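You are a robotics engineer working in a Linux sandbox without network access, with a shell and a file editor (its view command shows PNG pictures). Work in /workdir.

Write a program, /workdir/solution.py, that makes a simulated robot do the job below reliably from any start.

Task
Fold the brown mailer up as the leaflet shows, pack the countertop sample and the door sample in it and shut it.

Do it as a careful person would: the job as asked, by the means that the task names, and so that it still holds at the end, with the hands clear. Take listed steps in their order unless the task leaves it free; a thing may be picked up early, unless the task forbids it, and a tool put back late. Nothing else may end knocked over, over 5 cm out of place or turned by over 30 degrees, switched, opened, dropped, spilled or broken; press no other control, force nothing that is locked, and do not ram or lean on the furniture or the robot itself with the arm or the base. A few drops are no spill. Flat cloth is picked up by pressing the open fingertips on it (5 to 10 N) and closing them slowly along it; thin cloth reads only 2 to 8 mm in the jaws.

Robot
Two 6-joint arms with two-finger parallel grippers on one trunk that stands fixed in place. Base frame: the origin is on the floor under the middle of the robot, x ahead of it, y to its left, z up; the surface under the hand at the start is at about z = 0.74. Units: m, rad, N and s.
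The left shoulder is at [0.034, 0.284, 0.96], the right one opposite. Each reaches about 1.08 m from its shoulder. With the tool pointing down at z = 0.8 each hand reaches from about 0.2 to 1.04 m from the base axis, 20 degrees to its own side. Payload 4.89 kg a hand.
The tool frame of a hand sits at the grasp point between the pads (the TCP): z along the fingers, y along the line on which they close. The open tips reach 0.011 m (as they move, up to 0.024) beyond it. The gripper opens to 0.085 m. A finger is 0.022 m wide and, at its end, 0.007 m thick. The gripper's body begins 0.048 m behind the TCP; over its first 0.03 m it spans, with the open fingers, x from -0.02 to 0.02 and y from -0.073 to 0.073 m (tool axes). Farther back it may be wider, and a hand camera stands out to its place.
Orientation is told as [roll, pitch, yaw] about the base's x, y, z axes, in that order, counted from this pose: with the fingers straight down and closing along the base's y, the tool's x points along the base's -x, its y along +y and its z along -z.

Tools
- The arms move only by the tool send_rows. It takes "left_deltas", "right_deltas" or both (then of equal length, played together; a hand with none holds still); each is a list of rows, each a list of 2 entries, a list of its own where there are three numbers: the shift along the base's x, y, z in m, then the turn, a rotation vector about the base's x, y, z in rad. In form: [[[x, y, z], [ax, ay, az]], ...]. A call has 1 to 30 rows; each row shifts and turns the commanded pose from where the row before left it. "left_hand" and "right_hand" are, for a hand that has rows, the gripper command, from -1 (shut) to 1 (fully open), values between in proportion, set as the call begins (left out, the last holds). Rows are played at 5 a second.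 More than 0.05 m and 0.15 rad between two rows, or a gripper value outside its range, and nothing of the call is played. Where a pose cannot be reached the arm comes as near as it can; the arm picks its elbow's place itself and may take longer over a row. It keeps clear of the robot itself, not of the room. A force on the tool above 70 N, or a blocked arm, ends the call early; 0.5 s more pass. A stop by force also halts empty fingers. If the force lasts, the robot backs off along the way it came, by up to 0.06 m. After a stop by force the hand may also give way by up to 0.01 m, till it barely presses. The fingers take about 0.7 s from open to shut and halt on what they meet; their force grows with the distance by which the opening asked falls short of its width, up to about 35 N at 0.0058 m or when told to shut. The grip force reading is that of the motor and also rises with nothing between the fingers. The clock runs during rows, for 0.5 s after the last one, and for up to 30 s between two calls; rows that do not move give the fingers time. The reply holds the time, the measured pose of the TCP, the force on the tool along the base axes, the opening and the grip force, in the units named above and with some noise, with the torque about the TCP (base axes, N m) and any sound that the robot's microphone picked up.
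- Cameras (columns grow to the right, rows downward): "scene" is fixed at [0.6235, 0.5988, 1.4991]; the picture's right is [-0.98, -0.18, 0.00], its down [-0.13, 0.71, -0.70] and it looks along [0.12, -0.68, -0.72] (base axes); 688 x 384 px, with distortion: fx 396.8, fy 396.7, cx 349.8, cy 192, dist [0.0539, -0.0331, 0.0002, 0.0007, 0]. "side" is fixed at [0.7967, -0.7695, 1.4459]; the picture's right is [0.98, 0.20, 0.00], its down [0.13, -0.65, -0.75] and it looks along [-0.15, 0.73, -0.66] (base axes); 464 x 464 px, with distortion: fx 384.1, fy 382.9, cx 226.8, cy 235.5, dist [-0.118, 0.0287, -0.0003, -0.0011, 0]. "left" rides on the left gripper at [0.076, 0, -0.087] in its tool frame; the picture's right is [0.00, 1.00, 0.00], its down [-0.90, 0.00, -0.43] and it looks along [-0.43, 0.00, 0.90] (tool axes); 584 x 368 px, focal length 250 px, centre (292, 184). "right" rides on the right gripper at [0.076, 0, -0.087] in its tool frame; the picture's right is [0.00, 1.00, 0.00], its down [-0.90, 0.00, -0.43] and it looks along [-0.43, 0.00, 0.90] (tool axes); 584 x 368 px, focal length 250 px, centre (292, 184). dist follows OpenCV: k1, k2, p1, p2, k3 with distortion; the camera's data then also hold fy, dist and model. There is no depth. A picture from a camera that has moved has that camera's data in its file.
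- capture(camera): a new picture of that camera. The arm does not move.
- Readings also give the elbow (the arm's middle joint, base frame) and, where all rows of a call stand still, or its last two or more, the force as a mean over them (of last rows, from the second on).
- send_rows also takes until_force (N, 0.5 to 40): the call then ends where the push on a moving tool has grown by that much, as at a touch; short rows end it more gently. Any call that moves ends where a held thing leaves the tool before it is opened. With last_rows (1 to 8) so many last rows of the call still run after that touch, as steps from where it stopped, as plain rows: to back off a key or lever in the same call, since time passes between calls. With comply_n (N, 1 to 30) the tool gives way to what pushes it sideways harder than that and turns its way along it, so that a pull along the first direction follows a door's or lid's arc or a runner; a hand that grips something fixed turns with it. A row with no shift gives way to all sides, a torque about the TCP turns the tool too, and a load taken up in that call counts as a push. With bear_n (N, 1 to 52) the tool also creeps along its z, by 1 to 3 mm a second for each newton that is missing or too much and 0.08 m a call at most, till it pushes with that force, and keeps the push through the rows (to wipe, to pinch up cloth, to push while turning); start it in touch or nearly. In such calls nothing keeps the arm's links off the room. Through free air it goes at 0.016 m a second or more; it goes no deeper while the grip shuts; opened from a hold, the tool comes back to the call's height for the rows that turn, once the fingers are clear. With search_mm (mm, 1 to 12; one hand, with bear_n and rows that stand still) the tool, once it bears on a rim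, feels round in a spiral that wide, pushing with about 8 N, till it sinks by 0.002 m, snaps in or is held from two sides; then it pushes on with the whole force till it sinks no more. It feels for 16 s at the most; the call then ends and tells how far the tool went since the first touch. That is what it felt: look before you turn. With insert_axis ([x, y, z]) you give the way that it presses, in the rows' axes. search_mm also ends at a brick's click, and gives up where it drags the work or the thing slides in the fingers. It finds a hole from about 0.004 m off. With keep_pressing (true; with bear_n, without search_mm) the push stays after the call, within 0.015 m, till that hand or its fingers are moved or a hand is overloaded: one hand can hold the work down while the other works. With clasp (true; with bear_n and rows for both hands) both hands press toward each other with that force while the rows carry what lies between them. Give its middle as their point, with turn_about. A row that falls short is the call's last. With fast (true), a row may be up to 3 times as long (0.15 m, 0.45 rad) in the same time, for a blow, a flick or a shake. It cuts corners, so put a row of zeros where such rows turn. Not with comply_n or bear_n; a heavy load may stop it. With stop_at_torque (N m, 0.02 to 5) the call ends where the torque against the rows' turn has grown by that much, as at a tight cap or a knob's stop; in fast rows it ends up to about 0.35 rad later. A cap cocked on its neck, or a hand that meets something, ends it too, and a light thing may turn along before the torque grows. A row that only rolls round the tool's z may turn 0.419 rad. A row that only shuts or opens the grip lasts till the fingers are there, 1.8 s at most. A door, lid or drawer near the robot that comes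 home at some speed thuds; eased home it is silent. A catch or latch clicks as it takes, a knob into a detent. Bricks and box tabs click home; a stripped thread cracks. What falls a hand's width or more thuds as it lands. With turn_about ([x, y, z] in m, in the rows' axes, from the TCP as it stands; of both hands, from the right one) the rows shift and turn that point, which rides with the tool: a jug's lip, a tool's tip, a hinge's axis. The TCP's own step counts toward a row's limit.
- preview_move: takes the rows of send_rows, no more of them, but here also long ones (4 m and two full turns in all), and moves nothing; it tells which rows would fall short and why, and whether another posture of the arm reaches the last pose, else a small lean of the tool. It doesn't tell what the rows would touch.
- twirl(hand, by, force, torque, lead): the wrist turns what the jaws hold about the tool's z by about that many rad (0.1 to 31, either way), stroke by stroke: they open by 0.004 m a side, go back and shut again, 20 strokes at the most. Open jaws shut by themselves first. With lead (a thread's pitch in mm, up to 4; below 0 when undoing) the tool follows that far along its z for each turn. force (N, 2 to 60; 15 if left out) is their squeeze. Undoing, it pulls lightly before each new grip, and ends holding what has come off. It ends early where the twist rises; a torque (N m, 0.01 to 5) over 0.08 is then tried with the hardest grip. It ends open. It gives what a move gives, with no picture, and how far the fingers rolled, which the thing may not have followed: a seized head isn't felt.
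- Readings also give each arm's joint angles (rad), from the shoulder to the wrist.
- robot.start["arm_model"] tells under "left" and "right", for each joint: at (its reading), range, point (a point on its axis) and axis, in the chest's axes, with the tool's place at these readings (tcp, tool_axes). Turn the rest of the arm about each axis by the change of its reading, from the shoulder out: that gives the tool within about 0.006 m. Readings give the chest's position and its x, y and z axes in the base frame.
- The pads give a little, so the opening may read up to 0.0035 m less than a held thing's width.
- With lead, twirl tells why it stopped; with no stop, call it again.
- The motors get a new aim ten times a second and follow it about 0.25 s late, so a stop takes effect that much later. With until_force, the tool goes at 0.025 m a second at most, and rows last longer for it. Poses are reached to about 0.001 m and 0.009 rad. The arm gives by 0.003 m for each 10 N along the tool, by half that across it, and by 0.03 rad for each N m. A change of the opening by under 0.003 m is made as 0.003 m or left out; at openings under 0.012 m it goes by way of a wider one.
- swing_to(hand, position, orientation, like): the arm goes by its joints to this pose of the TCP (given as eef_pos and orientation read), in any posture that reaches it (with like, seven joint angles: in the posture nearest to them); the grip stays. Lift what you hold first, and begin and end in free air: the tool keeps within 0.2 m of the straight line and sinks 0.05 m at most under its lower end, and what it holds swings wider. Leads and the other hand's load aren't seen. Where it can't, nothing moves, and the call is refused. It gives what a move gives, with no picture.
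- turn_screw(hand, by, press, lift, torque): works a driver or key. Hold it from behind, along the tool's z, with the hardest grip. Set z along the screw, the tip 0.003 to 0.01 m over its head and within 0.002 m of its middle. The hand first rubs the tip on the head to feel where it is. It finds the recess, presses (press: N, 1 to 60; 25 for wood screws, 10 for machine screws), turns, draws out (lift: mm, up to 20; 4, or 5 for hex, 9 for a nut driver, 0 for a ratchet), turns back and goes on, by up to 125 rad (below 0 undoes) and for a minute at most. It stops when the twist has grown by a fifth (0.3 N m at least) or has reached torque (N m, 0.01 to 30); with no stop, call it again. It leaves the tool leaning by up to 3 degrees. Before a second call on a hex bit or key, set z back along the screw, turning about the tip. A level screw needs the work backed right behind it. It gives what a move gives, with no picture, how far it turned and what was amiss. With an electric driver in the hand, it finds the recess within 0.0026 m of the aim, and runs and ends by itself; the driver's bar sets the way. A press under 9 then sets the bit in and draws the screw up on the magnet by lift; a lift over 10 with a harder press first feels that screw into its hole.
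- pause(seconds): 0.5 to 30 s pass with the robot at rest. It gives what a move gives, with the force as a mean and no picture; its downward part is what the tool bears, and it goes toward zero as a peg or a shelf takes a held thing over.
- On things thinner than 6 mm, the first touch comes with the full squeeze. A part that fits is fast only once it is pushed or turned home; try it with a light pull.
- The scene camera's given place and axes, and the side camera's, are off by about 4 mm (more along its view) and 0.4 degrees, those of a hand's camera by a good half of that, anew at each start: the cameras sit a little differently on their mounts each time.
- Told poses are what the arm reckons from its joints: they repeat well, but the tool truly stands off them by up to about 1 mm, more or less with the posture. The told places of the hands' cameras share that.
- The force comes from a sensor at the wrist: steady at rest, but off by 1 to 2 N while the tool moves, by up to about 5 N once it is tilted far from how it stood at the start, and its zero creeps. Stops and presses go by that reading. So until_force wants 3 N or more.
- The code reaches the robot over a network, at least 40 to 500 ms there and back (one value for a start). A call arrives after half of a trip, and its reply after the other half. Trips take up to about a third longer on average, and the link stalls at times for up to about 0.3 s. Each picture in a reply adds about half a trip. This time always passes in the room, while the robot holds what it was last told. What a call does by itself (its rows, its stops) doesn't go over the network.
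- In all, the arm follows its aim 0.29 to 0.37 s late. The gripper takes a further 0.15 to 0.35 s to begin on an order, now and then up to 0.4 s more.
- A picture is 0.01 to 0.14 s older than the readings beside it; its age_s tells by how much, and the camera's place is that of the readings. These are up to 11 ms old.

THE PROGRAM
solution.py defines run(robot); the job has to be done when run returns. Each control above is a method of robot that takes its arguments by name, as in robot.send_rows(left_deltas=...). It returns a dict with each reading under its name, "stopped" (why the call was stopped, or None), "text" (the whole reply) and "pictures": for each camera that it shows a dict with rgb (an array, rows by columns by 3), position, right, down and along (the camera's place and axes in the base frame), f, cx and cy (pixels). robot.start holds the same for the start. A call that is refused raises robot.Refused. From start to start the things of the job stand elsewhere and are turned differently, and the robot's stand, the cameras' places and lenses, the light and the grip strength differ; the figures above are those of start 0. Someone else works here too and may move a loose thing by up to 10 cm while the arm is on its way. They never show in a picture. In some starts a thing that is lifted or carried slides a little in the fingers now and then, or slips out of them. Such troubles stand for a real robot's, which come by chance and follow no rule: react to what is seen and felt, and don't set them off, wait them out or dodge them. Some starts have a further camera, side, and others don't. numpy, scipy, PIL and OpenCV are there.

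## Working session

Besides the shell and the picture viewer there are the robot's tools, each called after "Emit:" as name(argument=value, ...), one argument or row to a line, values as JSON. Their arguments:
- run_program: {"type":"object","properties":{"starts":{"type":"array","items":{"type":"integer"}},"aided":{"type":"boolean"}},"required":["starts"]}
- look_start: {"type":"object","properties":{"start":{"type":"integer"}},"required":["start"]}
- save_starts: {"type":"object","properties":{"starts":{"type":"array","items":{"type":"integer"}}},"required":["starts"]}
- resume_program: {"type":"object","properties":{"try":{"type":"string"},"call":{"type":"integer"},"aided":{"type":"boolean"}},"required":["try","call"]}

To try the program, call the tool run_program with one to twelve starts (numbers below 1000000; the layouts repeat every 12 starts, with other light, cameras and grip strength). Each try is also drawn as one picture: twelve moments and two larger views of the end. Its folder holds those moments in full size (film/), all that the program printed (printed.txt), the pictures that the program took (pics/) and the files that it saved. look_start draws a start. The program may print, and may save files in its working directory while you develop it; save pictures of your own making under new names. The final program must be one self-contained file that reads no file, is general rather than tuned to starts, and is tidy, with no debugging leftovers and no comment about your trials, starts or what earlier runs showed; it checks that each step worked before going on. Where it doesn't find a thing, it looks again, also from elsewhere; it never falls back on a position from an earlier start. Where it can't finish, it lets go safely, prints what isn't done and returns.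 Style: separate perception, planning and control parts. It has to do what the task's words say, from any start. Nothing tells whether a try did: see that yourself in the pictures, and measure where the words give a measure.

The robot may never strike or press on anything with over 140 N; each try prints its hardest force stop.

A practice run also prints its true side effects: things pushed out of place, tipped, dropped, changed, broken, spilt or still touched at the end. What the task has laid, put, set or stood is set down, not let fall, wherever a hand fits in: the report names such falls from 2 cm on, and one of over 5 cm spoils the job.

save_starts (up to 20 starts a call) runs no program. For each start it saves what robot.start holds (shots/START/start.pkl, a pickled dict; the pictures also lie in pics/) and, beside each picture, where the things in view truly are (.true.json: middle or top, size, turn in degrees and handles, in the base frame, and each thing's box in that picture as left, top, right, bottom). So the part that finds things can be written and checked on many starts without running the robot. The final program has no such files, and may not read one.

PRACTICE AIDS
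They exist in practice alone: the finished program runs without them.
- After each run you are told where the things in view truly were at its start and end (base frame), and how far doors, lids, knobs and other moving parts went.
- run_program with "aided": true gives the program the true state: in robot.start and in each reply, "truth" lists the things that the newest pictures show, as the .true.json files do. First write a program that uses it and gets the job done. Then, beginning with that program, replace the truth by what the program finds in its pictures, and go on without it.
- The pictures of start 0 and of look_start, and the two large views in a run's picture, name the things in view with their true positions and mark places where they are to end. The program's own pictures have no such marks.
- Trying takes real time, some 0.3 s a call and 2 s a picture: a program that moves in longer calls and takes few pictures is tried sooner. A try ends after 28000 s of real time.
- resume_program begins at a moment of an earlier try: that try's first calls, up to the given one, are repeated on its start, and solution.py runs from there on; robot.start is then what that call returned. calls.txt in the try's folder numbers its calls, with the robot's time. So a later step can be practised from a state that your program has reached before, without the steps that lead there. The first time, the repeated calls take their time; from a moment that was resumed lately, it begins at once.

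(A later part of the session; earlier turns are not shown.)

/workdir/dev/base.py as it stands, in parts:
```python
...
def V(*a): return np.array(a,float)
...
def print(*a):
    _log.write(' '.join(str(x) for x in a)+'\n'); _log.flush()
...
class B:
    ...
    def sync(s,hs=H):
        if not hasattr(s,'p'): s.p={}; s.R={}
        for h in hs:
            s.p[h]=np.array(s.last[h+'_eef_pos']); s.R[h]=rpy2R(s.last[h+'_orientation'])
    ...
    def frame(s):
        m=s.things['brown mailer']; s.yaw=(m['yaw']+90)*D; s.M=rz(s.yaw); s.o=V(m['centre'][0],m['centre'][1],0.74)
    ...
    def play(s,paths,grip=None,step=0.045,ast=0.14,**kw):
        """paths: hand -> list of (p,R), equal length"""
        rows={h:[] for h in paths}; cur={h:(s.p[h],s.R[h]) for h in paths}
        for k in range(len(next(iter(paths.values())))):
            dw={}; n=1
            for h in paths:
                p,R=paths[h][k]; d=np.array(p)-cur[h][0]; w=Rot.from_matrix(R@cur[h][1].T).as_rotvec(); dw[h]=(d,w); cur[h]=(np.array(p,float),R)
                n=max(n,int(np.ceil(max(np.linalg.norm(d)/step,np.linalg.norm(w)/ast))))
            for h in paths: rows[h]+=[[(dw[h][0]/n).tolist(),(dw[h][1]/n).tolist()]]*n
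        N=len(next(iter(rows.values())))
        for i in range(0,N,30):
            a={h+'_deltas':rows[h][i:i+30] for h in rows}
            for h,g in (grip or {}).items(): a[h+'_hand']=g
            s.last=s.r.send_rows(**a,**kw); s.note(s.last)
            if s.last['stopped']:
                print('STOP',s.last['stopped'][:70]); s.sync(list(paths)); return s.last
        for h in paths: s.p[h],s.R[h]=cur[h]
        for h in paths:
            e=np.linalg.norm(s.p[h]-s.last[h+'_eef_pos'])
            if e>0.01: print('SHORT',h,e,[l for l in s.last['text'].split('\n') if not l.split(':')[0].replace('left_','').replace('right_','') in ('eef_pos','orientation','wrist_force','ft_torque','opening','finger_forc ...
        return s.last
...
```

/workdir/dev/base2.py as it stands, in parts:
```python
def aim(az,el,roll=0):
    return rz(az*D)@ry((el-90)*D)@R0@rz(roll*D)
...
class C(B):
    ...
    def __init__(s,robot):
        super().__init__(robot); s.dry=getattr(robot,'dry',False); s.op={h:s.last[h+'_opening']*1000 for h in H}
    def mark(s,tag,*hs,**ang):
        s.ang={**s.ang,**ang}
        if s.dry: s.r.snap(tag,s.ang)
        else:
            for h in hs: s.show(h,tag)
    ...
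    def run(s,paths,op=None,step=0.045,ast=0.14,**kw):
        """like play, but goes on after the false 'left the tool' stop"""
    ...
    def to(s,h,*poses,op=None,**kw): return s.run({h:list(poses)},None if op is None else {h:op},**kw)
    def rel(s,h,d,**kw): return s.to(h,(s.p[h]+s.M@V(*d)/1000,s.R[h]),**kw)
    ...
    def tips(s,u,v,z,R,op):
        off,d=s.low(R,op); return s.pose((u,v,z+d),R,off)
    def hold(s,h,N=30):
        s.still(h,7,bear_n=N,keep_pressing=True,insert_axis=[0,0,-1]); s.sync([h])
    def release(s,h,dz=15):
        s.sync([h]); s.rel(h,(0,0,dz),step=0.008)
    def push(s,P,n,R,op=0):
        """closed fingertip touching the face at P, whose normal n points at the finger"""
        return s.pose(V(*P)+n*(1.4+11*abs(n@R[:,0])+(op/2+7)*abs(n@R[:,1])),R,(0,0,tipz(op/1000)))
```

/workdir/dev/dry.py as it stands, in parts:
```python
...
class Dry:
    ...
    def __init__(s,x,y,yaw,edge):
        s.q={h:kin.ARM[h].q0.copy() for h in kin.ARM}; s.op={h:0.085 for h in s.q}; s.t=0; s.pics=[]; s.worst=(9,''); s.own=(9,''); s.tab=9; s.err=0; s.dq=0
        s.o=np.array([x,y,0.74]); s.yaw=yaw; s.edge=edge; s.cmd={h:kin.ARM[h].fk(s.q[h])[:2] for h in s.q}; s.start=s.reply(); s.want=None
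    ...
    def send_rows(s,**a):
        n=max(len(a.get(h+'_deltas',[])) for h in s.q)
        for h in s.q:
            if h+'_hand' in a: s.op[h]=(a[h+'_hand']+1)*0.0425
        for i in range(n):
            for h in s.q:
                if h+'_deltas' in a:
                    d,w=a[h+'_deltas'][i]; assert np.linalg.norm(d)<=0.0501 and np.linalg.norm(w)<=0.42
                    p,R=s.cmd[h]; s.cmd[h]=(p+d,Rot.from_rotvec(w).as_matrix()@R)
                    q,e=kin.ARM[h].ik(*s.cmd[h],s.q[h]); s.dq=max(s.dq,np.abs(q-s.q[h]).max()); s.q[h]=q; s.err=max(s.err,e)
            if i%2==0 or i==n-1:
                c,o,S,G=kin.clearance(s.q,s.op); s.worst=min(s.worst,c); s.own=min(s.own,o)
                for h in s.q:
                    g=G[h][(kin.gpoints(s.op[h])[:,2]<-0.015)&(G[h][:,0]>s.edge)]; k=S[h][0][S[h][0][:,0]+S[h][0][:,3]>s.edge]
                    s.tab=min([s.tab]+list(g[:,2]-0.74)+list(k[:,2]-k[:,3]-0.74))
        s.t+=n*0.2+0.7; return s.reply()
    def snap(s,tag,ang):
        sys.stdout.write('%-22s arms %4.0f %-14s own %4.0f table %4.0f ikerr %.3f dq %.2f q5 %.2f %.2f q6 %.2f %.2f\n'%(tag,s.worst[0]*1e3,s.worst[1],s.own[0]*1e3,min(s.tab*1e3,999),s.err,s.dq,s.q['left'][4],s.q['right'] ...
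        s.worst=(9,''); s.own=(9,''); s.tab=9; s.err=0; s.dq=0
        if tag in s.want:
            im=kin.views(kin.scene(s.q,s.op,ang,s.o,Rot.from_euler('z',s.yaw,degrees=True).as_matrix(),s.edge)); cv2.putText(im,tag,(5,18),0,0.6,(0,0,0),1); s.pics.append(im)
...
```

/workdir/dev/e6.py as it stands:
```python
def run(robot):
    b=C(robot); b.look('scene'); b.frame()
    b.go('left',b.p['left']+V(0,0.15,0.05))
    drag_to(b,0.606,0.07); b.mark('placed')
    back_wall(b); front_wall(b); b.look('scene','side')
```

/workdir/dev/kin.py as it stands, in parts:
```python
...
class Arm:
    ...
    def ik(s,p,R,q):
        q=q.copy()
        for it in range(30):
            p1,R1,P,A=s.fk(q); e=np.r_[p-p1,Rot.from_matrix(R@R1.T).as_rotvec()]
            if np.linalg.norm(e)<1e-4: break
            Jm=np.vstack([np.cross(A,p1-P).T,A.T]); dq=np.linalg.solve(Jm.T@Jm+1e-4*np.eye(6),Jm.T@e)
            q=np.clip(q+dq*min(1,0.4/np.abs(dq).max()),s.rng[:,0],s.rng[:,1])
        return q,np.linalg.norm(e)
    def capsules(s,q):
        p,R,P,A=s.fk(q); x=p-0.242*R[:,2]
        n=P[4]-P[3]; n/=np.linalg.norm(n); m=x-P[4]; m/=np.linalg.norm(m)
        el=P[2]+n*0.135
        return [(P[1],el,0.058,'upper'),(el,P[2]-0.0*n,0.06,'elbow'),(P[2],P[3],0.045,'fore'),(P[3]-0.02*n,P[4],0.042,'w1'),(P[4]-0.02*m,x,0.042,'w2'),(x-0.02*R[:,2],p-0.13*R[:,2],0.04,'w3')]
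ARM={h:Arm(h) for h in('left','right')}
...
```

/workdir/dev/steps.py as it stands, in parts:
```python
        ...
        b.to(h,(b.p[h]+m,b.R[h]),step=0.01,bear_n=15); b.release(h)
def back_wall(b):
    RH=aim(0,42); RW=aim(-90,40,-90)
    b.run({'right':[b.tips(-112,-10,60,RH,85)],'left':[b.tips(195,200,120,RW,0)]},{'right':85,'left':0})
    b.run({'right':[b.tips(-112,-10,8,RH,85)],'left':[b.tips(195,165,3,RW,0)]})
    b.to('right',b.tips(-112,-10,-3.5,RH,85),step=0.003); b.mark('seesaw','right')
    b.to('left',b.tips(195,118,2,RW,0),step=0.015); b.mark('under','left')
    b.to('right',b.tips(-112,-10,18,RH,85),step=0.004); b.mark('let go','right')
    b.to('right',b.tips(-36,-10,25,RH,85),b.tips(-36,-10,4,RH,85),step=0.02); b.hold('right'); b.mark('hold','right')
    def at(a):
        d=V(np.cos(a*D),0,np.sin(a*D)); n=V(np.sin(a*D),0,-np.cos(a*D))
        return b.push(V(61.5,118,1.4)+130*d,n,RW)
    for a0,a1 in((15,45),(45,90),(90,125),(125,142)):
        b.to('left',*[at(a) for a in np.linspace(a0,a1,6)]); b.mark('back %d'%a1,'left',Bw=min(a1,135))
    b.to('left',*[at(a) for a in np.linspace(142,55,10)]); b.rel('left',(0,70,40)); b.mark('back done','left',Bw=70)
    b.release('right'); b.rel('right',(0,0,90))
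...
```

Emit:
run_program(
  starts=[8],
  aided=true,
)

```text
start 8: the program crashed; ended at 2 s after 3 calls; force stops 0; side effects: none; picture: runs/013_start8/film.png
truly, at the start (base frame, m): brown mailer middle [0.672, 0.061, 0.741], turned -96.0 degrees; countertop sample middle [0.816, -0.162, 0.749], turned 26.0 degrees; brown mailer inside top [0.676, 0.06, 0.743], turned -96.0 degrees; door sample middle [0.698, -0.276, 0.749], turned -50.0 degrees; filter bowl middle [0.69, -0.6, 0.846], turned -90.0 degrees; brown mailer left front ear middle [0.593, 0.192, 0.741], turned to -0.0 degrees (shut 90.0, open 0.0); brown mailer front wall middle [0.579, 0.071, 0.741], turned to 0.0 degrees (shut 90.0, open 0.0); brown mailer left outer wall middle [0.686, 0.191, 0.741], turned to 0.0 degrees (shut 90.0, open 0.0); brown mailer left wall top middle [0.689, 0.227, 0.741], turned to 0.0 degrees (shut 90.0, open 0.0); brown mailer left inner wall middle [0.693, 0.262, 0.741], turned to 0.0 degrees (shut 90.0, open 0.0); brown mailer right front ear middle [0.567, -0.051, 0.741], turned to -0.0 degrees (shut 90.0, open 0.0); brown mailer right inner wall middle [0.651, -0.14, 0.741], turned to 0.0 degrees (shut 90.0, open 0.0); white insert cup middle [0.595, 0.41, 0.773], turned -92.0 degrees; brown mailer left back ear middle [0.777, 0.173, 0.741], turned to 0.0 degrees (shut 90.0, open 0.0); brown mailer back wall middle [0.766, 0.051, 0.741], turned to -0.0 degrees (shut 90.0, open 0.0); brown mailer right outer wall middle [0.658, -0.07, 0.741], turned to 0.0 degrees (shut 90.0, open 0.0)
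truly, at the end (base frame, m): brown mailer middle [0.672, 0.061, 0.741], turned -96.0 degrees; countertop sample middle [0.816, -0.162, 0.749], turned 26.0 degrees; brown mailer inside top [0.676, 0.06, 0.743], turned -96.0 degrees; door sample middle [0.698, -0.276, 0.749], turned -50.0 degrees; filter bowl middle [0.69, -0.6, 0.846], turned -90.0 degrees; white insert cup middle [0.595, 0.41, 0.773], turned -92.0 degrees; brown mailer left front ear middle [0.593, 0.192, 0.741], turned to -0.0 degrees (shut 90.0, open 0.0); teal insert cup middle [0.682, 0.41, 0.773], turned -84.0 degrees; brown mailer right inner wall middle [0.651, -0.14, 0.741], turned to 0.0 degrees (shut 90.0, open 0.0); brown mailer left inner wall middle [0.693, 0.262, 0.741], turned to 0.0 degrees (shut 90.0, open 0.0); brown mailer left wall top middle [0.689, 0.227, 0.741], turned to 0.0 degrees (shut 90.0, open 0.0); brown mailer left outer wall middle [0.686, 0.191, 0.741], turned to 0.0 degrees (shut 90.0, open 0.0); brown mailer right wall top middle [0.655, -0.105, 0.741], turned to 0.0 degrees (shut 90.0, open 0.0); teal insert cup middle [0.769, 0.41, 0.773], turned -96.0 degrees; brown mailer front wall middle [0.579, 0.071, 0.741], turned to 0.0 degrees (shut 90.0, open 0.0); brown mailer right outer wall middle [0.658, -0.07, 0.741], turned to 0.0 degrees (shut 90.0, open 0.0)
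truly, parts that move: brown mailer left front ear turns from 90 (shut) to 0 (open) degrees: -0 at the start, -0 to -0 on the way, -0 at the end; brown mailer front wall turns from 90 (shut) to 0 (open) degrees: 0 at the start, 0 to 0 on the way, 0 at the end; brown mailer left outer wall turns from 90 (shut) to 0 (open) degrees: 0 at the start, 0 to 0 on the way, 0 at the end; brown mailer left wall top turns from 90 (shut) to 0 (open) degrees: 0 at the start, 0 to 0 on the way, 0 at the end; brown mailer left inner wall turns from 90 (shut) to 0 (open) degrees: 0 at the start, 0 to 0 on the way, 0 at the end; brown mailer right front ear turns from 90 (shut) to 0 (open) degrees: -0 at the start, -0 to -0 on the way, -0 at the end; brown mailer right inner wall turns from 90 (shut) to 0 (open) degrees: 0 at the start, 0 to 0 on the way, 0 at the end; brown mailer left back ear turns from 90 (shut) to 0 (open) degrees: 0 at the start, 0 to 0 on the way, 0 at the end
Traceback (most recent call last):
  File "solution.py", line 154, in run
    drag_to(b,0.606,0.07); b.mark('placed')
                           ~~~~~~^^^^^^^^^^
  File "solution.py", line 88, in mark
    if s.dry: s.r.snap(tag,s.ang)
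              ~~~~~~~~^^^^^^^^^^^
TypeError: Robot.__getattr__.<locals>.call() takes 0 positional arguments but 2 were given
```

```bash
cd /workdir && ./lg
```

```text
/workdir/runs/013_start8
  look   | [0.672, 0.061, 0.741] -96.0 t0
  look   | [0.672, 0.061, 0.741] -96.0 t0
```

```bash
cd /workdir && sed -i "s/s.dry=getattr(robot,'dry',False)/s.dry=type(robot).__name__=='Dry'/" dev/base2.py && ./mk e6
```

```text
(no output)
```

Emit:
run_program(
  starts=[8],
  aided=true,
)

```text
start 8: the program ran to its end; ended at 66 s after 42 calls; force stops 0; side effects: none; picture: runs/014_start8/film.png
truly, at the start (base frame, m): brown mailer middle [0.672, 0.061, 0.741], turned -96.0 degrees; countertop sample middle [0.816, -0.162, 0.749], turned 26.0 degrees; brown mailer inside top [0.676, 0.06, 0.743], turned -96.0 degrees; door sample middle [0.698, -0.276, 0.749], turned -50.0 degrees; filter bowl middle [0.69, -0.6, 0.846], turned -90.0 degrees; brown mailer left front ear middle [0.593, 0.192, 0.741], turned to -0.0 degrees (shut 90.0, open 0.0); brown mailer front wall middle [0.579, 0.071, 0.741], turned to 0.0 degrees (shut 90.0, open 0.0); brown mailer left outer wall middle [0.686, 0.191, 0.741], turned to 0.0 degrees (shut 90.0, open 0.0); brown mailer left wall top middle [0.689, 0.227, 0.741], turned to 0.0 degrees (shut 90.0, open 0.0); brown mailer left inner wall middle [0.693, 0.262, 0.741], turned to 0.0 degrees (shut 90.0, open 0.0); brown mailer right front ear middle [0.567, -0.051, 0.741], turned to -0.0 degrees (shut 90.0, open 0.0); brown mailer right inner wall middle [0.651, -0.14, 0.741], turned to 0.0 degrees (shut 90.0, open 0.0); white insert cup middle [0.595, 0.41, 0.773], turned -92.0 degrees; brown mailer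 left back ear middle [0.777, 0.173, 0.741], turned to 0.0 degrees (shut 90.0, open 0.0); brown mailer back wall middle [0.766, 0.051, 0.741], turned to -0.0 degrees (shut 90.0, open 0.0); brown mailer right outer wall middle [0.658, -0.07, 0.741], turned to 0.0 degrees (shut 90.0, open 0.0)
truly, at the end (base frame, m): brown mailer middle [0.604, 0.065, 0.741], turned -100.0 degrees; countertop sample middle [0.816, -0.162, 0.749], turned 26.0 degrees; brown mailer inside top [0.608, 0.064, 0.743], turned -100.0 degrees; door sample middle [0.698, -0.276, 0.749], turned -50.0 degrees; brown mailer back wall middle [0.697, 0.049, 0.741], turned to -0.0 degrees (shut 90.0, open 0.0); brown mailer left outer wall middle [0.626, 0.194, 0.742], turned to 0.2 degrees (shut 90.0, open 0.0); brown mailer front wall middle [0.512, 0.08, 0.742], turned to 1.3 degrees (shut 90.0, open 0.0); brown mailer left back ear middle [0.716, 0.17, 0.742], turned to 0.0 degrees (shut 90.0, open 0.0); brown mailer left wall top middle [0.632, 0.229, 0.742], turned to -0.1 degrees (shut 90.0, open 0.0); brown mailer left front ear middle [0.533, 0.201, 0.742], turned to 0.0 degrees (shut 90.0, open 0.0); brown mailer right front ear middle [0.492, -0.041, 0.742], turned to 0.5 degrees (shut 90.0, open 0.0); brown mailer left inner wall middle [0.637, 0.264, 0.742], turned to -0.0 degrees (shut 90.0, open 0.0); brown mailer right outer wall middle [0.582, -0.065, 0.742], turned to 0.3 degrees (shut 90.0, open 0.0); brown mailer right back ear middle [0.675, -0.072, 0.742], turned to 0.3 degrees (shut 90.0, open 0.0); brown mailer lid middle [0.788, 0.034, 0.742], turned to 0.1 degrees (shut 90.0, open 0.0); brown mailer left lid wing middle [0.807, 0.142, 0.748], turned to 14.6 degrees (shut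 90.0, open 0.0)
truly, parts that move: brown mailer left front ear turns from 90 (shut) to 0 (open) degrees: -0 at the start, -0 to -0 on the way, 0 at the end; brown mailer front wall turns from 90 (shut) to 0 (open) degrees: 0 at the start, -4.4 to 1.3 on the way, 1.3 at the end; brown mailer left outer wall turns from 90 (shut) to 0 (open) degrees: 0 at the start, 0 to 0.4 on the way, 0.2 at the end; brown mailer left wall top turns from 90 (shut) to 0 (open) degrees: 0 at the start, -0.1 to 0 on the way, -0.1 at the end; brown mailer left inner wall turns from 90 (shut) to 0 (open) degrees: 0 at the start, 0 to 0 on the way, -0 at the end; brown mailer right front ear turns from 90 (shut) to 0 (open) degrees: -0 at the start, -0 to 0.5 on the way, 0.5 at the end; brown mailer right inner wall turns from 90 (shut) to 0 (open) degrees: 0 at the start, 0 to 0 on the way, -0 at the end; brown mailer left back ear turns from 90 (shut) to 0 (open) degrees: 0 at the start, 0 to 0 on the way, 0 at the end
```

```bash
cd /workdir && ./lg
```

```text
/workdir/runs/014_start8
  look   | [0.672, 0.061, 0.741] -96.0 t0
  look   | [0.672, 0.061, 0.741] -96.0 t0
STOP stopped in row 2 (right hand): the held thing left the tool; the comma
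  look   | [0.607, 0.075, 0.741] -97.0 t0
  look   | [0.607, 0.071, 0.742] -97.0 t0
seesaw t=23.1 r tcp=[-120.4  -13.4    6.5] F=[2.5 2.6 2.4] T=[-0.06  0.05 -0.23] op=0.0851 Fw=-4 | [0.6, 0.071, 0.771] -96.0 t19
under t=24.6 l tcp=[194.5 136.4  23.4] F=[-1.2  1.8  1.8] T=[-0.   -0.07  0.17] op=0.0000 Bw=-1 Fw=-4 | [0.6, 0.071, 0.771] -96.0 t19
let go t=26.6 r tcp=[-119.9  -13.6   26.9] F=[ 2.3  2.5 -1.7] T=[-0.19 -0.   -0.19] op=0.0851 Bw=-1 Fw=-2 Llidwg=3 Row=0 | [0.604, 0.066, 0.752] -99.0 t6
hold t=30.6 r tcp=[-43.3 -13.2  17.3] F=[ 3.   0.3 29.6] T=[-0.38  0.08 -0.21] op=0.0857 Bw=8 Fw=1 Llidwg=12 RFe=0 lid=3 | [0.604, 0.065, 0.741] -100.0 t0
back 45 t=32.5 l tcp=[162.3 136.1 100.3] F=[-0.8  1.3  1.4] T=[ 0.01 -0.02  0.13] op=0.0000 Fw=1 Llidwg=15 RFe=0 | [0.604, 0.065, 0.741] -100.0 t0
back 90 t=35.3 l tcp=[ 74.  135.9 147. ] F=[-1.2  1.9  1.6] T=[-0.02 -0.09  0.18] op=0.0000 Fw=1 Llidwg=15 RFe=0 | [0.604, 0.065, 0.741] -100.0 t0
back 125 t=37.2 l tcp=[ -2.  136.6 131.7] F=[-1.   1.5  1.7] T=[ 0.02 -0.07  0.15] op=0.0000 Fw=1 RFe=0 | [0.604, 0.065, 0.741] -100.0 t0
back 142 t=39.3 l tcp=[-33.5 136.5 106.9] F=[-0.7  1.6  1.9] T=[ 0.02 -0.03  0.09] op=0.0000 Fw=1 RFe=0 | [0.604, 0.065, 0.741] -100.0 t0
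back done t=43.2 l tcp=[147.1 206.1 156.3] F=[-1.   1.3  1.6] T=[ 0.03 -0.06  0.12] op=0.0000 Fw=1 Llidwg=15 RFe=0 | [0.604, 0.065, 0.741] -100.0 t0
SHORT right 0.01401855912710006 ["right joints allow a turn about the tool's z of: [2.269, -3.665]"]
SHORT right 0.01463625635195006 ["right joints allow a turn about the tool's z of: [2.269, -3.665]"]
hold2 t=52.1 l tcp=[21.  34.9 13.1] F=[-9.5  3.2 29.6] T=[0.05 0.17 0.03] op=0.0857 Fw=1 Llidwg=15 RFe=0 | [0.604, 0.065, 0.741] -100.0 t0
SHORT right 0.08874531819854597 ['left_still pressing with: 30', "right hand out of reach, approached as far as the arm can: row 1 (row 1: the arm would meet the robot's body; short by 0.019 m and 0.0 rad)", "right joints allow a turn about the tool's z of: [2.618, -3.491]"]
below t=53.0 r tcp=[-185.6  -76.6   54.3] F=[ 2.4  2.1 -1.8] T=[-0.04 -0.03 -0.02] op=0.0000 Fw=1 Llidwg=15 RFe=0 | [0.604, 0.065, 0.741] -100.0 t0
SHORT right 0.08883889325827575 ['left_still pressing with: 30', "right joints allow a turn about the tool's z of: [2.618, -3.491]"]
front 45 t=55.1 r tcp=[-181.2  -76.6  102.7] F=[ 2.1  1.9 -1.9] T=[-0.03 -0.07 -0.02] op=0.0000 Fw=1 Llidwg=15 RFe=0 | [0.604, 0.065, 0.741] -100.0 t0
SHORT right 0.08897316980175951 ['left_still pressing with: 30', "right joints allow a turn about the tool's z of: [2.618, -3.316]"]
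front 90 t=57.2 r tcp=[-146.8  -76.6  127. ] F=[ 2.4  1.7 -1.8] T=[-0.01 -0.05  0.02] op=0.0000 Fw=1 Llidwg=15 RFe=0 | [0.604, 0.065, 0.741] -100.0 t0
SHORT right 0.08942773653520232 ['left_still pressing with: 30', "right joints allow a turn about the tool's z of: [2.618, -3.316]"]
front 137 t=59.3 r tcp=[-106.5  -76.6  115.8] F=[ 2.3  2.3 -1.6] T=[-0.07 -0.02 -0.04] op=0.0000 Fw=1 RFe=0 | [0.604, 0.065, 0.741] -100.0 t0
SHORT right 0.08931537602365935 ['left_still pressing with: 30', "right joints allow a turn about the tool's z of: [2.618, -3.491]"]
SHORT right 0.08942925814070866 ['left_still pressing with: 30', "right joints allow a turn about the tool's z of: [2.443, -3.491]"]
front done t=62.8 r tcp=[-209.2  -87.   146.8] F=[ 2.6  2.4 -1.9] T=[-0.06 -0.05 -0.07] op=0.0000 Fw=1 Llidwg=15 RFe=0 | [0.604, 0.064, 0.741] -100.0 t0
SHORT left 0.012269474316367426 ["left joints allow a turn about the tool's z of: [3.142, -2.793]"]
SHORT left 0.012481874979185938 ["left joints allow a turn about the tool's z of: [3.142, -2.793]"]
  look  Fw=1 Llidwg=15 RFe=0 | [0.604, 0.065, 0.741] -100.0 t0
```

```bash
cd /workdir && python3 - <<'EOF'
import re
s=open('dev/base.py').read()
s=s.replace("""        for h in paths: s.p[h],s.R[h]=cur[h]
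""","""            if 'out of reach' in s.last['text']:
                print('REACH',[l for l in s.last['text'].split('\\n') if 'out of reach' in l]); raise SystemExit
        for h in paths: s.p[h],s.R[h]=cur[h]
""")
s=s.replace("if e>0.01: print('SHORT',h,e,[l","if e>0.02: print('SHORT',h,e,[l")
open('dev/base.py','w').write(s)
s=open('dev/base2.py').read()
s=s.replace("s.sync([h]); s.rel(h,(0,0,dz),step=0.008)","s.sync([h]); s.rel(h,(0,0,dz+10),step=0.008); s.sync([h])")
open('dev/base2.py','w').write(s)
s=open('dev/steps.py').read()
i=s.index('def back_wall')
s=s[:i]+'''def edge_u(b,v): return (EDGE-b.o[0])*1000/np.cos(b.yaw)+v*np.tan(b.yaw)
EDGE=0.516
def back_wall(b):
    b.frame(); RH=aim(0,42); RW=aim(-100,20,180)
    b.run({'right':[b.tips(-112,-10,60,RH,85)],'left':[b.tips(285,130,120,RW,0)]},{'right':85,'left':0})
    b.run({'right':[b.tips(-112,-10,8,RH,85)],'left':[b.tips(285,115,32,RW,0)]})
    lever=min(edge_u(b,-56),edge_u(b,36))+119
    b.to('right',b.tips(-112,-10,2.8-lever*np.tan(17*D),RH,85),step=0.003); b.mark('seesaw','right')
    b.to('left',b.tips(272,52,32,RW,0),step=0.02); b.mark('under','left')
    b.to('right',b.tips(-112,-10,18,RH,85),step=0.004); b.mark('let go','right')
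    b.to('right',b.tips(-33,-10,35,RH,85),step=0.02); b.to('right',b.tips(-33,-10,4,RH,85),step=0.01); b.hold('right'); b.mark('hold','right')
    def at(a):
        d=V(np.cos(a*D),0,np.sin(a*D)); n=V(np.sin(a*D),0,-np.cos(a*D))
        return b.push(V(61.5,52,1.4)+208*d,n,RW)
    for a0,a1 in((20,45),(45,90),(90,130),(130,143)):
        b.to('left',*[at(a) for a in np.linspace(a0,a1,6)]); b.mark('back %d'%a1,'left',Bw=min(a1,135))
    b.to('left',*[at(a) for a in np.linspace(143,55,10)]); b.rel('left',(0,130,40)); b.mark('back done','left',Bw=70)
    b.release('right'); b.rel('right',(0,0,90))
def front_wall(b):
    b.frame(); RW=aim(25,55)
    b.run({'left':[b.tips(100,260,220,aim(-90,70,-135),0),b.tips(0,160,160,R0,85)],'right':[b.tips(-100,-60,120,RW,0),b.tips(-160,-70,40,RW,0)]},{'right':0,'left':85})
    b.to('left',b.tips(20,35,130,R0,85),b.tips(20,35,4,R0,85)); b.hold('left'); b.mark('hold2','left')
    def at(a,r):
        d=V(-np.cos(a*D),0,np.sin(a*D)); n=V(-np.sin(a*D),0,-np.cos(a*D))
        return b.push(V(-61.5,-50,1.4)+r*d,n,aim(25,55-15*np.clip((a-60)/60,0,1)))
    b.to('right',b.tips(-150,-55,-28,RW,0),b.tips(-128,-50,-28,RW,0),step=0.02); b.mark('below','right')
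    for a0,a1 in((0,45),(45,90),(90,137)):
        b.to('right',*[at(a,48) for a in np.linspace(a0,a1,7)]); b.mark('front %d'%a1,'right',Fw=a1)
    b.to('right',*[at(a,48) for a in np.linspace(137,50,8)]); b.rel('right',(-20,-10,40)); b.mark('front done','right',Fw=72)
    b.release('left'); b.rel('left',(-10,0,110))
'''
open('dev/steps.py','w').write(s)
EOF
sed -i 's/drag_to(b,0.606,0.07)/drag_to(b,0.593,0.07)/' dev/e6.py; ./mk e6; python3 dev/dry.py solution.py 0.593 0.07 -5 0.516
python3 - <<'EOF'
import sys; sys.path.insert(0,'/workdir/dev')
import kin,numpy as np
from scipy.spatial.transform import Rotation as Rot
np.set_printoptions(precision=3,suppress=True)
R0=np.diag([-1.,1,-1]); M=Rot.from_euler('z',-10,degrees=True).as_matrix()
p=np.array([0.604,0.065,0.74])+M@np.array([-185.6,-76.6,54.3])/1000
R=M@Rot.from_euler('z',20,degrees=True).as_matrix()@Rot.from_euler('y',-55,degrees=True).as_matrix()@R0
A=kin.ARM['right']; q,e=A.ik(p,R,A.q0)
for c in A.capsules(q): print(c)
EOF
```

```text
placed                 arms  409 grip-grip      own  103 table  275 ikerr 0.000 dq 0.08 q5 1.57 1.57 q6 -0.13 -0.08
seesaw                 arms  122 upper-w3       own   56 table   28 ikerr 0.079 dq 0.36 q5 0.52 2.24 q6 0.69 0.79
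under                  arms  122 upper-w3       own   56 table   28 ikerr 0.000 dq 0.11 q5 0.47 2.24 q6 0.79 0.79
let go                 arms  114 upper-w3       own   56 table   28 ikerr 0.000 dq 0.01 q5 0.47 2.24 q6 0.79 0.79
hold                   arms  116 upper-w3       own   57 table   23 ikerr 0.000 dq 0.03 q5 0.47 2.17 q6 0.79 0.67
back 45                arms  141 upper-w3       own   62 table   23 ikerr 0.000 dq 0.10 q5 0.48 2.17 q6 0.78 0.67
back 90                arms  165 grip-grip      own   62 table   23 ikerr 0.000 dq 0.12 q5 0.50 2.17 q6 0.72 0.67
back 130               arms   59 grip-grip      own   62 table   23 ikerr 0.000 dq 0.10 q5 0.54 2.17 q6 0.66 0.67
back 143               arms   35 grip-grip      own   62 table   23 ikerr 0.000 dq 0.03 q5 0.55 2.17 q6 0.64 0.67
back done              arms   35 grip-grip      own   62 table   23 ikerr 0.000 dq 0.13 q5 0.60 2.17 q6 0.56 0.67
hold2                  arms  120 grip-grip      own   62 table   29 ikerr 0.000 dq 0.14 q5 1.57 1.79 q6 0.22 0.32
below                  arms   96 grip-grip      own   88 table   34 ikerr 0.000 dq 0.05 q5 1.57 1.78 q6 0.22 0.30
front 45               arms   77 grip-grip      own   90 table   34 ikerr 0.000 dq 0.05 q5 1.57 1.76 q6 0.22 0.27
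front 90               arms   58 grip-grip      own   89 table   34 ikerr 0.000 dq 0.05 q5 1.57 1.77 q6 0.22 0.22
front 137              arms   36 grip-grip      own   89 table   34 ikerr 0.000 dq 0.06 q5 1.57 1.76 q6 0.22 0.16
front done             arms   36 grip-grip      own   89 table   34 ikerr 0.000 dq 0.09 q5 1.57 1.76 q6 0.22 0.28
(array([-0.048, -0.334,  0.96 ]), array([ 0.142, -0.089,  1.251]), 0.058, 'upper')
(array([ 0.142, -0.089,  1.251]), array([ 0.248, -0.173,  1.251]), 0.06, 'elbow')
(array([ 0.248, -0.173,  1.251]), array([ 0.27 , -0.145,  0.86 ]), 0.045, 'fore')
(array([ 0.285, -0.158,  0.86 ]), array([ 0.17 , -0.066,  0.86 ]), 0.042, 'w1')
(array([ 0.162, -0.077,  0.846]), array([ 0.213, -0.013,  0.933]), 0.042, 'w2')
(array([ 0.197, -0.015,  0.945]), array([0.303, 0.003, 0.869]), 0.04, 'w3')
```

```bash
cd /workdir && sed -i 's/RW=aim(-100,20,180)/RW=aim(-88,20,-90)/; s/b.tips(285,130,120,RW,0)/b.tips(265,130,110,RW,0)/; s/b.tips(285,115,32,RW,0)/b.tips(270,110,38,RW,0)/; s/b.tips(272,52,32,RW,0)/b.tips(270,52,38,RW,0)/; s/aim(-90,70,-135)/aim(-90,70,-90)/' dev/steps.py && python3 - <<'EOF'
s=open('/workdir/dev/dry.py').read()
s=s.replace("s.tab=min([s.tab]","t=S[h][0][[n in('fore','w1','w2','w3') for n in S[h][1]]]; s.body=min(s.body,(np.hypot(np.maximum(t[:,0]-0.115,0),np.maximum(np.abs(t[:,1])-0.15,0))-t[:,3]).min())\n                    s.tab=min([s.tab]")
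s=s.replace("s.tab=9;","s.tab=9; s.body=9;").replace("own %4.0f table","own %4.0f body %4.0f table").replace("s.own[0]*1e3,","s.own[0]*1e3,s.body*1e3,")
open('/workdir/dev/dry.py','w').write(s)
EOF
./mk e6; python3 dev/dry.py solution.py 0.593 0.07 -5 0.516
```

```text
placed                 arms  409 grip-grip      own  103 body  210 table  275 ikerr 0.000 dq 0.08 q5 1.57 1.57 q6 -0.13 -0.08
seesaw                 arms  133 upper-w3       own   56 body   72 table   18 ikerr 0.000 dq 0.19 q5 0.40 2.24 q6 -0.53 0.79
under                  arms  138 upper-w3       own   56 body   72 table   18 ikerr 0.000 dq 0.07 q5 0.37 2.24 q6 -0.36 0.79
let go                 arms  127 upper-w3       own   56 body   72 table   18 ikerr 0.000 dq 0.01 q5 0.37 2.24 q6 -0.36 0.79
hold                   arms  131 upper-w3       own   57 body   87 table   18 ikerr 0.000 dq 0.03 q5 0.37 2.17 q6 -0.36 0.67
back 45                arms  164 upper-w3       own   62 body  135 table   23 ikerr 0.000 dq 0.05 q5 0.37 2.17 q6 -0.39 0.67
back 90                arms  165 grip-grip      own   62 body  135 table   23 ikerr 0.000 dq 0.10 q5 0.39 2.17 q6 -0.49 0.67
back 130               arms   57 grip-grip      own   62 body  135 table   23 ikerr 0.000 dq 0.09 q5 0.42 2.17 q6 -0.62 0.67
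back 143               arms   35 grip-grip      own   62 body  135 table   23 ikerr 0.000 dq 0.02 q5 0.43 2.17 q6 -0.67 0.67
back done              arms   35 grip-grip      own   62 body  135 table   23 ikerr 0.000 dq 0.14 q5 0.47 2.17 q6 -0.76 0.67
hold2                  arms  120 grip-grip      own   62 body   52 table   29 ikerr 0.000 dq 0.16 q5 1.57 1.79 q6 0.22 0.32
below                  arms   96 grip-grip      own   88 body   55 table   34 ikerr 0.000 dq 0.05 q5 1.57 1.78 q6 0.22 0.30
front 45               arms   77 grip-grip      own   90 body  100 table   34 ikerr 0.000 dq 0.05 q5 1.57 1.76 q6 0.22 0.27
front 90               arms   58 grip-grip      own   89 body  105 table   34 ikerr 0.000 dq 0.05 q5 1.57 1.77 q6 0.22 0.22
front 137              arms   36 grip-grip      own   89 body  118 table   34 ikerr 0.000 dq 0.06 q5 1.57 1.76 q6 0.22 0.16
front done             arms   36 grip-grip      own   89 body   87 table   34 ikerr 0.000 dq 0.09 q5 1.57 1.76 q6 0.22 0.28
```

Emit:
run_program(
  starts=[8],
  aided=true,
)

```text
start 8: the program ran to its end; ended at 73 s after 44 calls; force stops 0; side effects: none; picture: runs/015_start8/film.png
truly, at the start (base frame, m): brown mailer middle [0.672, 0.061, 0.741], turned -96.0 degrees; countertop sample middle [0.816, -0.162, 0.749], turned 26.0 degrees; brown mailer inside top [0.676, 0.06, 0.743], turned -96.0 degrees; door sample middle [0.698, -0.276, 0.749], turned -50.0 degrees; filter bowl middle [0.69, -0.6, 0.846], turned -90.0 degrees; brown mailer left front ear middle [0.593, 0.192, 0.741], turned to -0.0 degrees (shut 90.0, open 0.0); brown mailer front wall middle [0.579, 0.071, 0.741], turned to 0.0 degrees (shut 90.0, open 0.0); brown mailer left outer wall middle [0.686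, 0.191, 0.741], turned to 0.0 degrees (shut 90.0, open 0.0); brown mailer left wall top middle [0.689, 0.227, 0.741], turned to 0.0 degrees (shut 90.0, open 0.0); brown mailer left inner wall middle [0.693, 0.262, 0.741], turned to 0.0 degrees (shut 90.0, open 0.0); brown mailer right front ear middle [0.567, -0.051, 0.741], turned to -0.0 degrees (shut 90.0, open 0.0); brown mailer right inner wall middle [0.651, -0.14, 0.741], turned to 0.0 degrees (shut 90.0, open 0.0); white insert cup middle [0.595, 0.41, 0.773], turned -92.0 degrees; brown mailer left back ear middle [0.777, 0.173, 0.741], turned to 0.0 degrees (shut 90.0, open 0.0); brown mailer back wall middle [0.766, 0.051, 0.741], turned to -0.0 degrees (shut 90.0, open 0.0); brown mailer right outer wall middle [0.658, -0.07, 0.741], turned to 0.0 degrees (shut 90.0, open 0.0)
truly, at the end (base frame, m): brown mailer middle [0.595, 0.067, 0.741], turned -96.0 degrees; countertop sample middle [0.816, -0.162, 0.749], turned 26.0 degrees; brown mailer inside top [0.599, 0.066, 0.743], turned -96.0 degrees; door sample middle [0.698, -0.276, 0.749], turned -50.0 degrees; brown mailer front wall middle [0.519, 0.074, 0.77], turned to 62.7 degrees (shut 90.0, open 0.0); brown mailer right front ear middle [0.507, -0.048, 0.769], turned to 0.4 degrees (shut 90.0, open 0.0); brown mailer lid middle [0.708, 0.056, 0.855], turned to 0.8 degrees (shut 90.0, open 0.0); brown mailer left lid wing middle [0.719, 0.166, 0.856], turned to 0.2 degrees (shut 90.0, open 0.0); brown mailer back wall middle [0.67, 0.059, 0.771], turned to 64.9 degrees (shut 90.0, open 0.0); brown mailer tuck flap middle [0.744, 0.052, 0.936], turned to 1.4 degrees (shut 90.0, open 0.0); brown mailer left back ear middle [0.682, 0.181, 0.769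], turned to -1.3 degrees (shut 90.0, open 0.0); brown mailer left front ear middle [0.531, 0.196, 0.769], turned to 0.3 degrees (shut 90.0, open 0.0); brown mailer left outer wall middle [0.608, 0.197, 0.742], turned to 0.2 degrees (shut 90.0, open 0.0); brown mailer right outer wall middle [0.582, -0.064, 0.742], turned to 0.0 degrees (shut 90.0, open 0.0); brown mailer right lid wing middle [0.697, -0.055, 0.856], turned to 0.2 degrees (shut 90.0, open 0.0); brown mailer left wall top middle [0.611, 0.233, 0.742], turned to -0.1 degrees (shut 90.0, open 0.0)
truly, parts that move: brown mailer left front ear turns from 90 (shut) to 0 (open) degrees: -0 at the start, -0 to 0.4 on the way, 0.3 at the end; brown mailer front wall turns from 90 (shut) to 0 (open) degrees: 0 at the start, -4 to 124.5 on the way, 62.7 at the end; brown mailer left outer wall turns from 90 (shut) to 0 (open) degrees: 0 at the start, 0 to 0.4 on the way, 0.2 at the end; brown mailer left wall top turns from 90 (shut) to 0 (open) degrees: 0 at the start, -0.1 to 0 on the way, -0.1 at the end; brown mailer left inner wall turns from 90 (shut) to 0 (open) degrees: 0 at the start, -0.1 to 0 on the way, -0.1 at the end; brown mailer right front ear turns from 90 (shut) to 0 (open) degrees: -0 at the start, -0 to 0.4 on the way, 0.4 at the end; brown mailer right inner wall turns from 90 (shut) to 0 (open) degrees: 0 at the start, 0 to 0 on the way, -0 at the end; brown mailer left back ear turns from 90 (shut) to 0 (open) degrees: 0 at the start, -1.5 to 0.4 on the way, -1.3 at the end
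```

```bash
cd /workdir && ./lg
```

```text
/workdir/runs/015_start8
  look   | [0.672, 0.061, 0.741] -96.0 t0
  look   | [0.672, 0.061, 0.741] -96.0 t0
STOP stopped in row 4 (right hand): the held thing left the tool; the comma
  look   | [0.606, 0.074, 0.742] -97.0 t0
  look   | [0.593, 0.07, 0.741] -97.0 t0
seesaw t=23.9 r tcp=[-120.4  -10.3    7.3] F=[2.6 2.6 1.7] T=[-0.09  0.08 -0.22] op=0.0851 Bw=-1 Fw=-4 Row=0 | [0.592, 0.07, 0.756] -96.0 t10
under t=25.2 l tcp=[269.2  74.5  52.7] F=[-1.6  1.5  1.7] T=[ 0.12 -0.01  0.25] op=0.0000 Bw=-1 Fw=-4 Row=0 | [0.591, 0.069, 0.757] -97.0 t12
let go t=27.4 r tcp=[-120.8  -10.2   33.3] F=[ 1.9  2.8 -1.5] T=[-0.22 -0.01 -0.23] op=0.0851 Fw=-1 | [0.591, 0.069, 0.756] -97.0 t11
hold t=32.7 r tcp=[-40.8  -9.7  17.5] F=[ 2.5 -0.1 29.9] T=[-0.44 -0.01 -0.08] op=0.0857 Bw=12 Fw=1 lid=9 tuckflap=1 | [0.591, 0.068, 0.741] -98.0 t0
back 45 t=34.8 l tcp=[217.   74.3 146.8] F=[-0.8  1.6  0.6] T=[ 0.13 -0.    0.18] op=0.0000 Bw=40 Fw=1 lid=11 tuckflap=2 | [0.591, 0.068, 0.741] -98.0 t0
back 90 t=37.6 l tcp=[ 73.   73.9 216.8] F=[-0.4  1.1  1.8] T=[ 0.16 -0.    0.21] op=0.0000 Bw=83 Fw=1 lid=10 tuckflap=2 | [0.591, 0.068, 0.741] -98.0 t0
back 130 t=40.3 l tcp=[-62.3  74.6 177.4] F=[-0.7  1.4  2.8] T=[0.2  0.02 0.16] op=0.0000 Bw=123 Fw=1 lid=9 tuckflap=2 | [0.591, 0.068, 0.741] -98.0 t0
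back 143 t=42.2 l tcp=[-93.1  74.2 150.2] F=[10.5 -0.7 16.7] T=[ 0.04 -0.1   0.31] op=0.0000 Bw=135 Fw=1 LBe=-2 RBe=-2 lid=7 tuckflap=3 | [0.591, 0.069, 0.742] -98.0 t0
back done t=46.6 l tcp=[190.7 204.2 210.9] F=[-1.4  0.9  1.6] T=[ 0.15 -0.02  0.23] op=0.0000 Bw=66 Fw=1 LBe=-1 RBe=-1 lid=1 | [0.591, 0.069, 0.741] -98.0 t0
hold2 t=57.0 l tcp=[20.3 34.4 12.9] F=[-8.5  2.1 30.4] T=[0.1  0.16 0.02] op=0.0857 Bw=66 Fw=1 LBe=-1 RBe=-1 lid=1 | [0.591, 0.069, 0.741] -98.0 t0
below t=58.9 r tcp=[-140.7  -55.7   -1.3] F=[-0.2  1.3 -1.5] T=[-0.08 -0.15 -0.04] op=0.0000 Bw=66 Fw=1 LBe=-1 RBe=-1 lid=1 | [0.591, 0.069, 0.741] -98.0 t0
front 45 t=61.0 r tcp=[-118.2  -56.    45.4] F=[-0.9  1.3 -4.9] T=[-0.01 -0.03  0.01] op=0.0000 Bw=65 Fw=42 LBe=-1 RBe=-1 lid=1 | [0.597, 0.067, 0.741] -96.0 t0
front 90 t=63.2 r tcp=[-88.9 -57.2  68.1] F=[-2.5  2.6 -3.9] T=[-0.01 -0.01  0.05] op=0.0000 Bw=65 Fw=80 LBe=-1 RBe=-1 lid=1 | [0.597, 0.067, 0.741] -96.0 t0
front 137 t=65.3 r tcp=[-46.8 -57.9  56.1] F=[-0.   0.9  1.5] T=[-0.   -0.05  0.06] op=0.0000 Bw=65 Fw=124 LBe=-1 RBe=-1 lid=1 | [0.597, 0.067, 0.741] -96.0 t0
front done t=68.7 r tcp=[-136.   -66.1   89.5] F=[ 0.9  1.5 -1.8] T=[-0.07 -0.04 -0.03] op=0.0000 Bw=65 Fw=63 LBe=-1 RBe=-1 lid=1 | [0.597, 0.067, 0.741] -96.0 t0
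STOP stopped in row 4 (left hand): the held thing left the tool; the comman
  look  Bw=65 Fw=63 LBe=-1 lid=1 tuckflap=1 | [0.595, 0.067, 0.741] -96.0 t0
```

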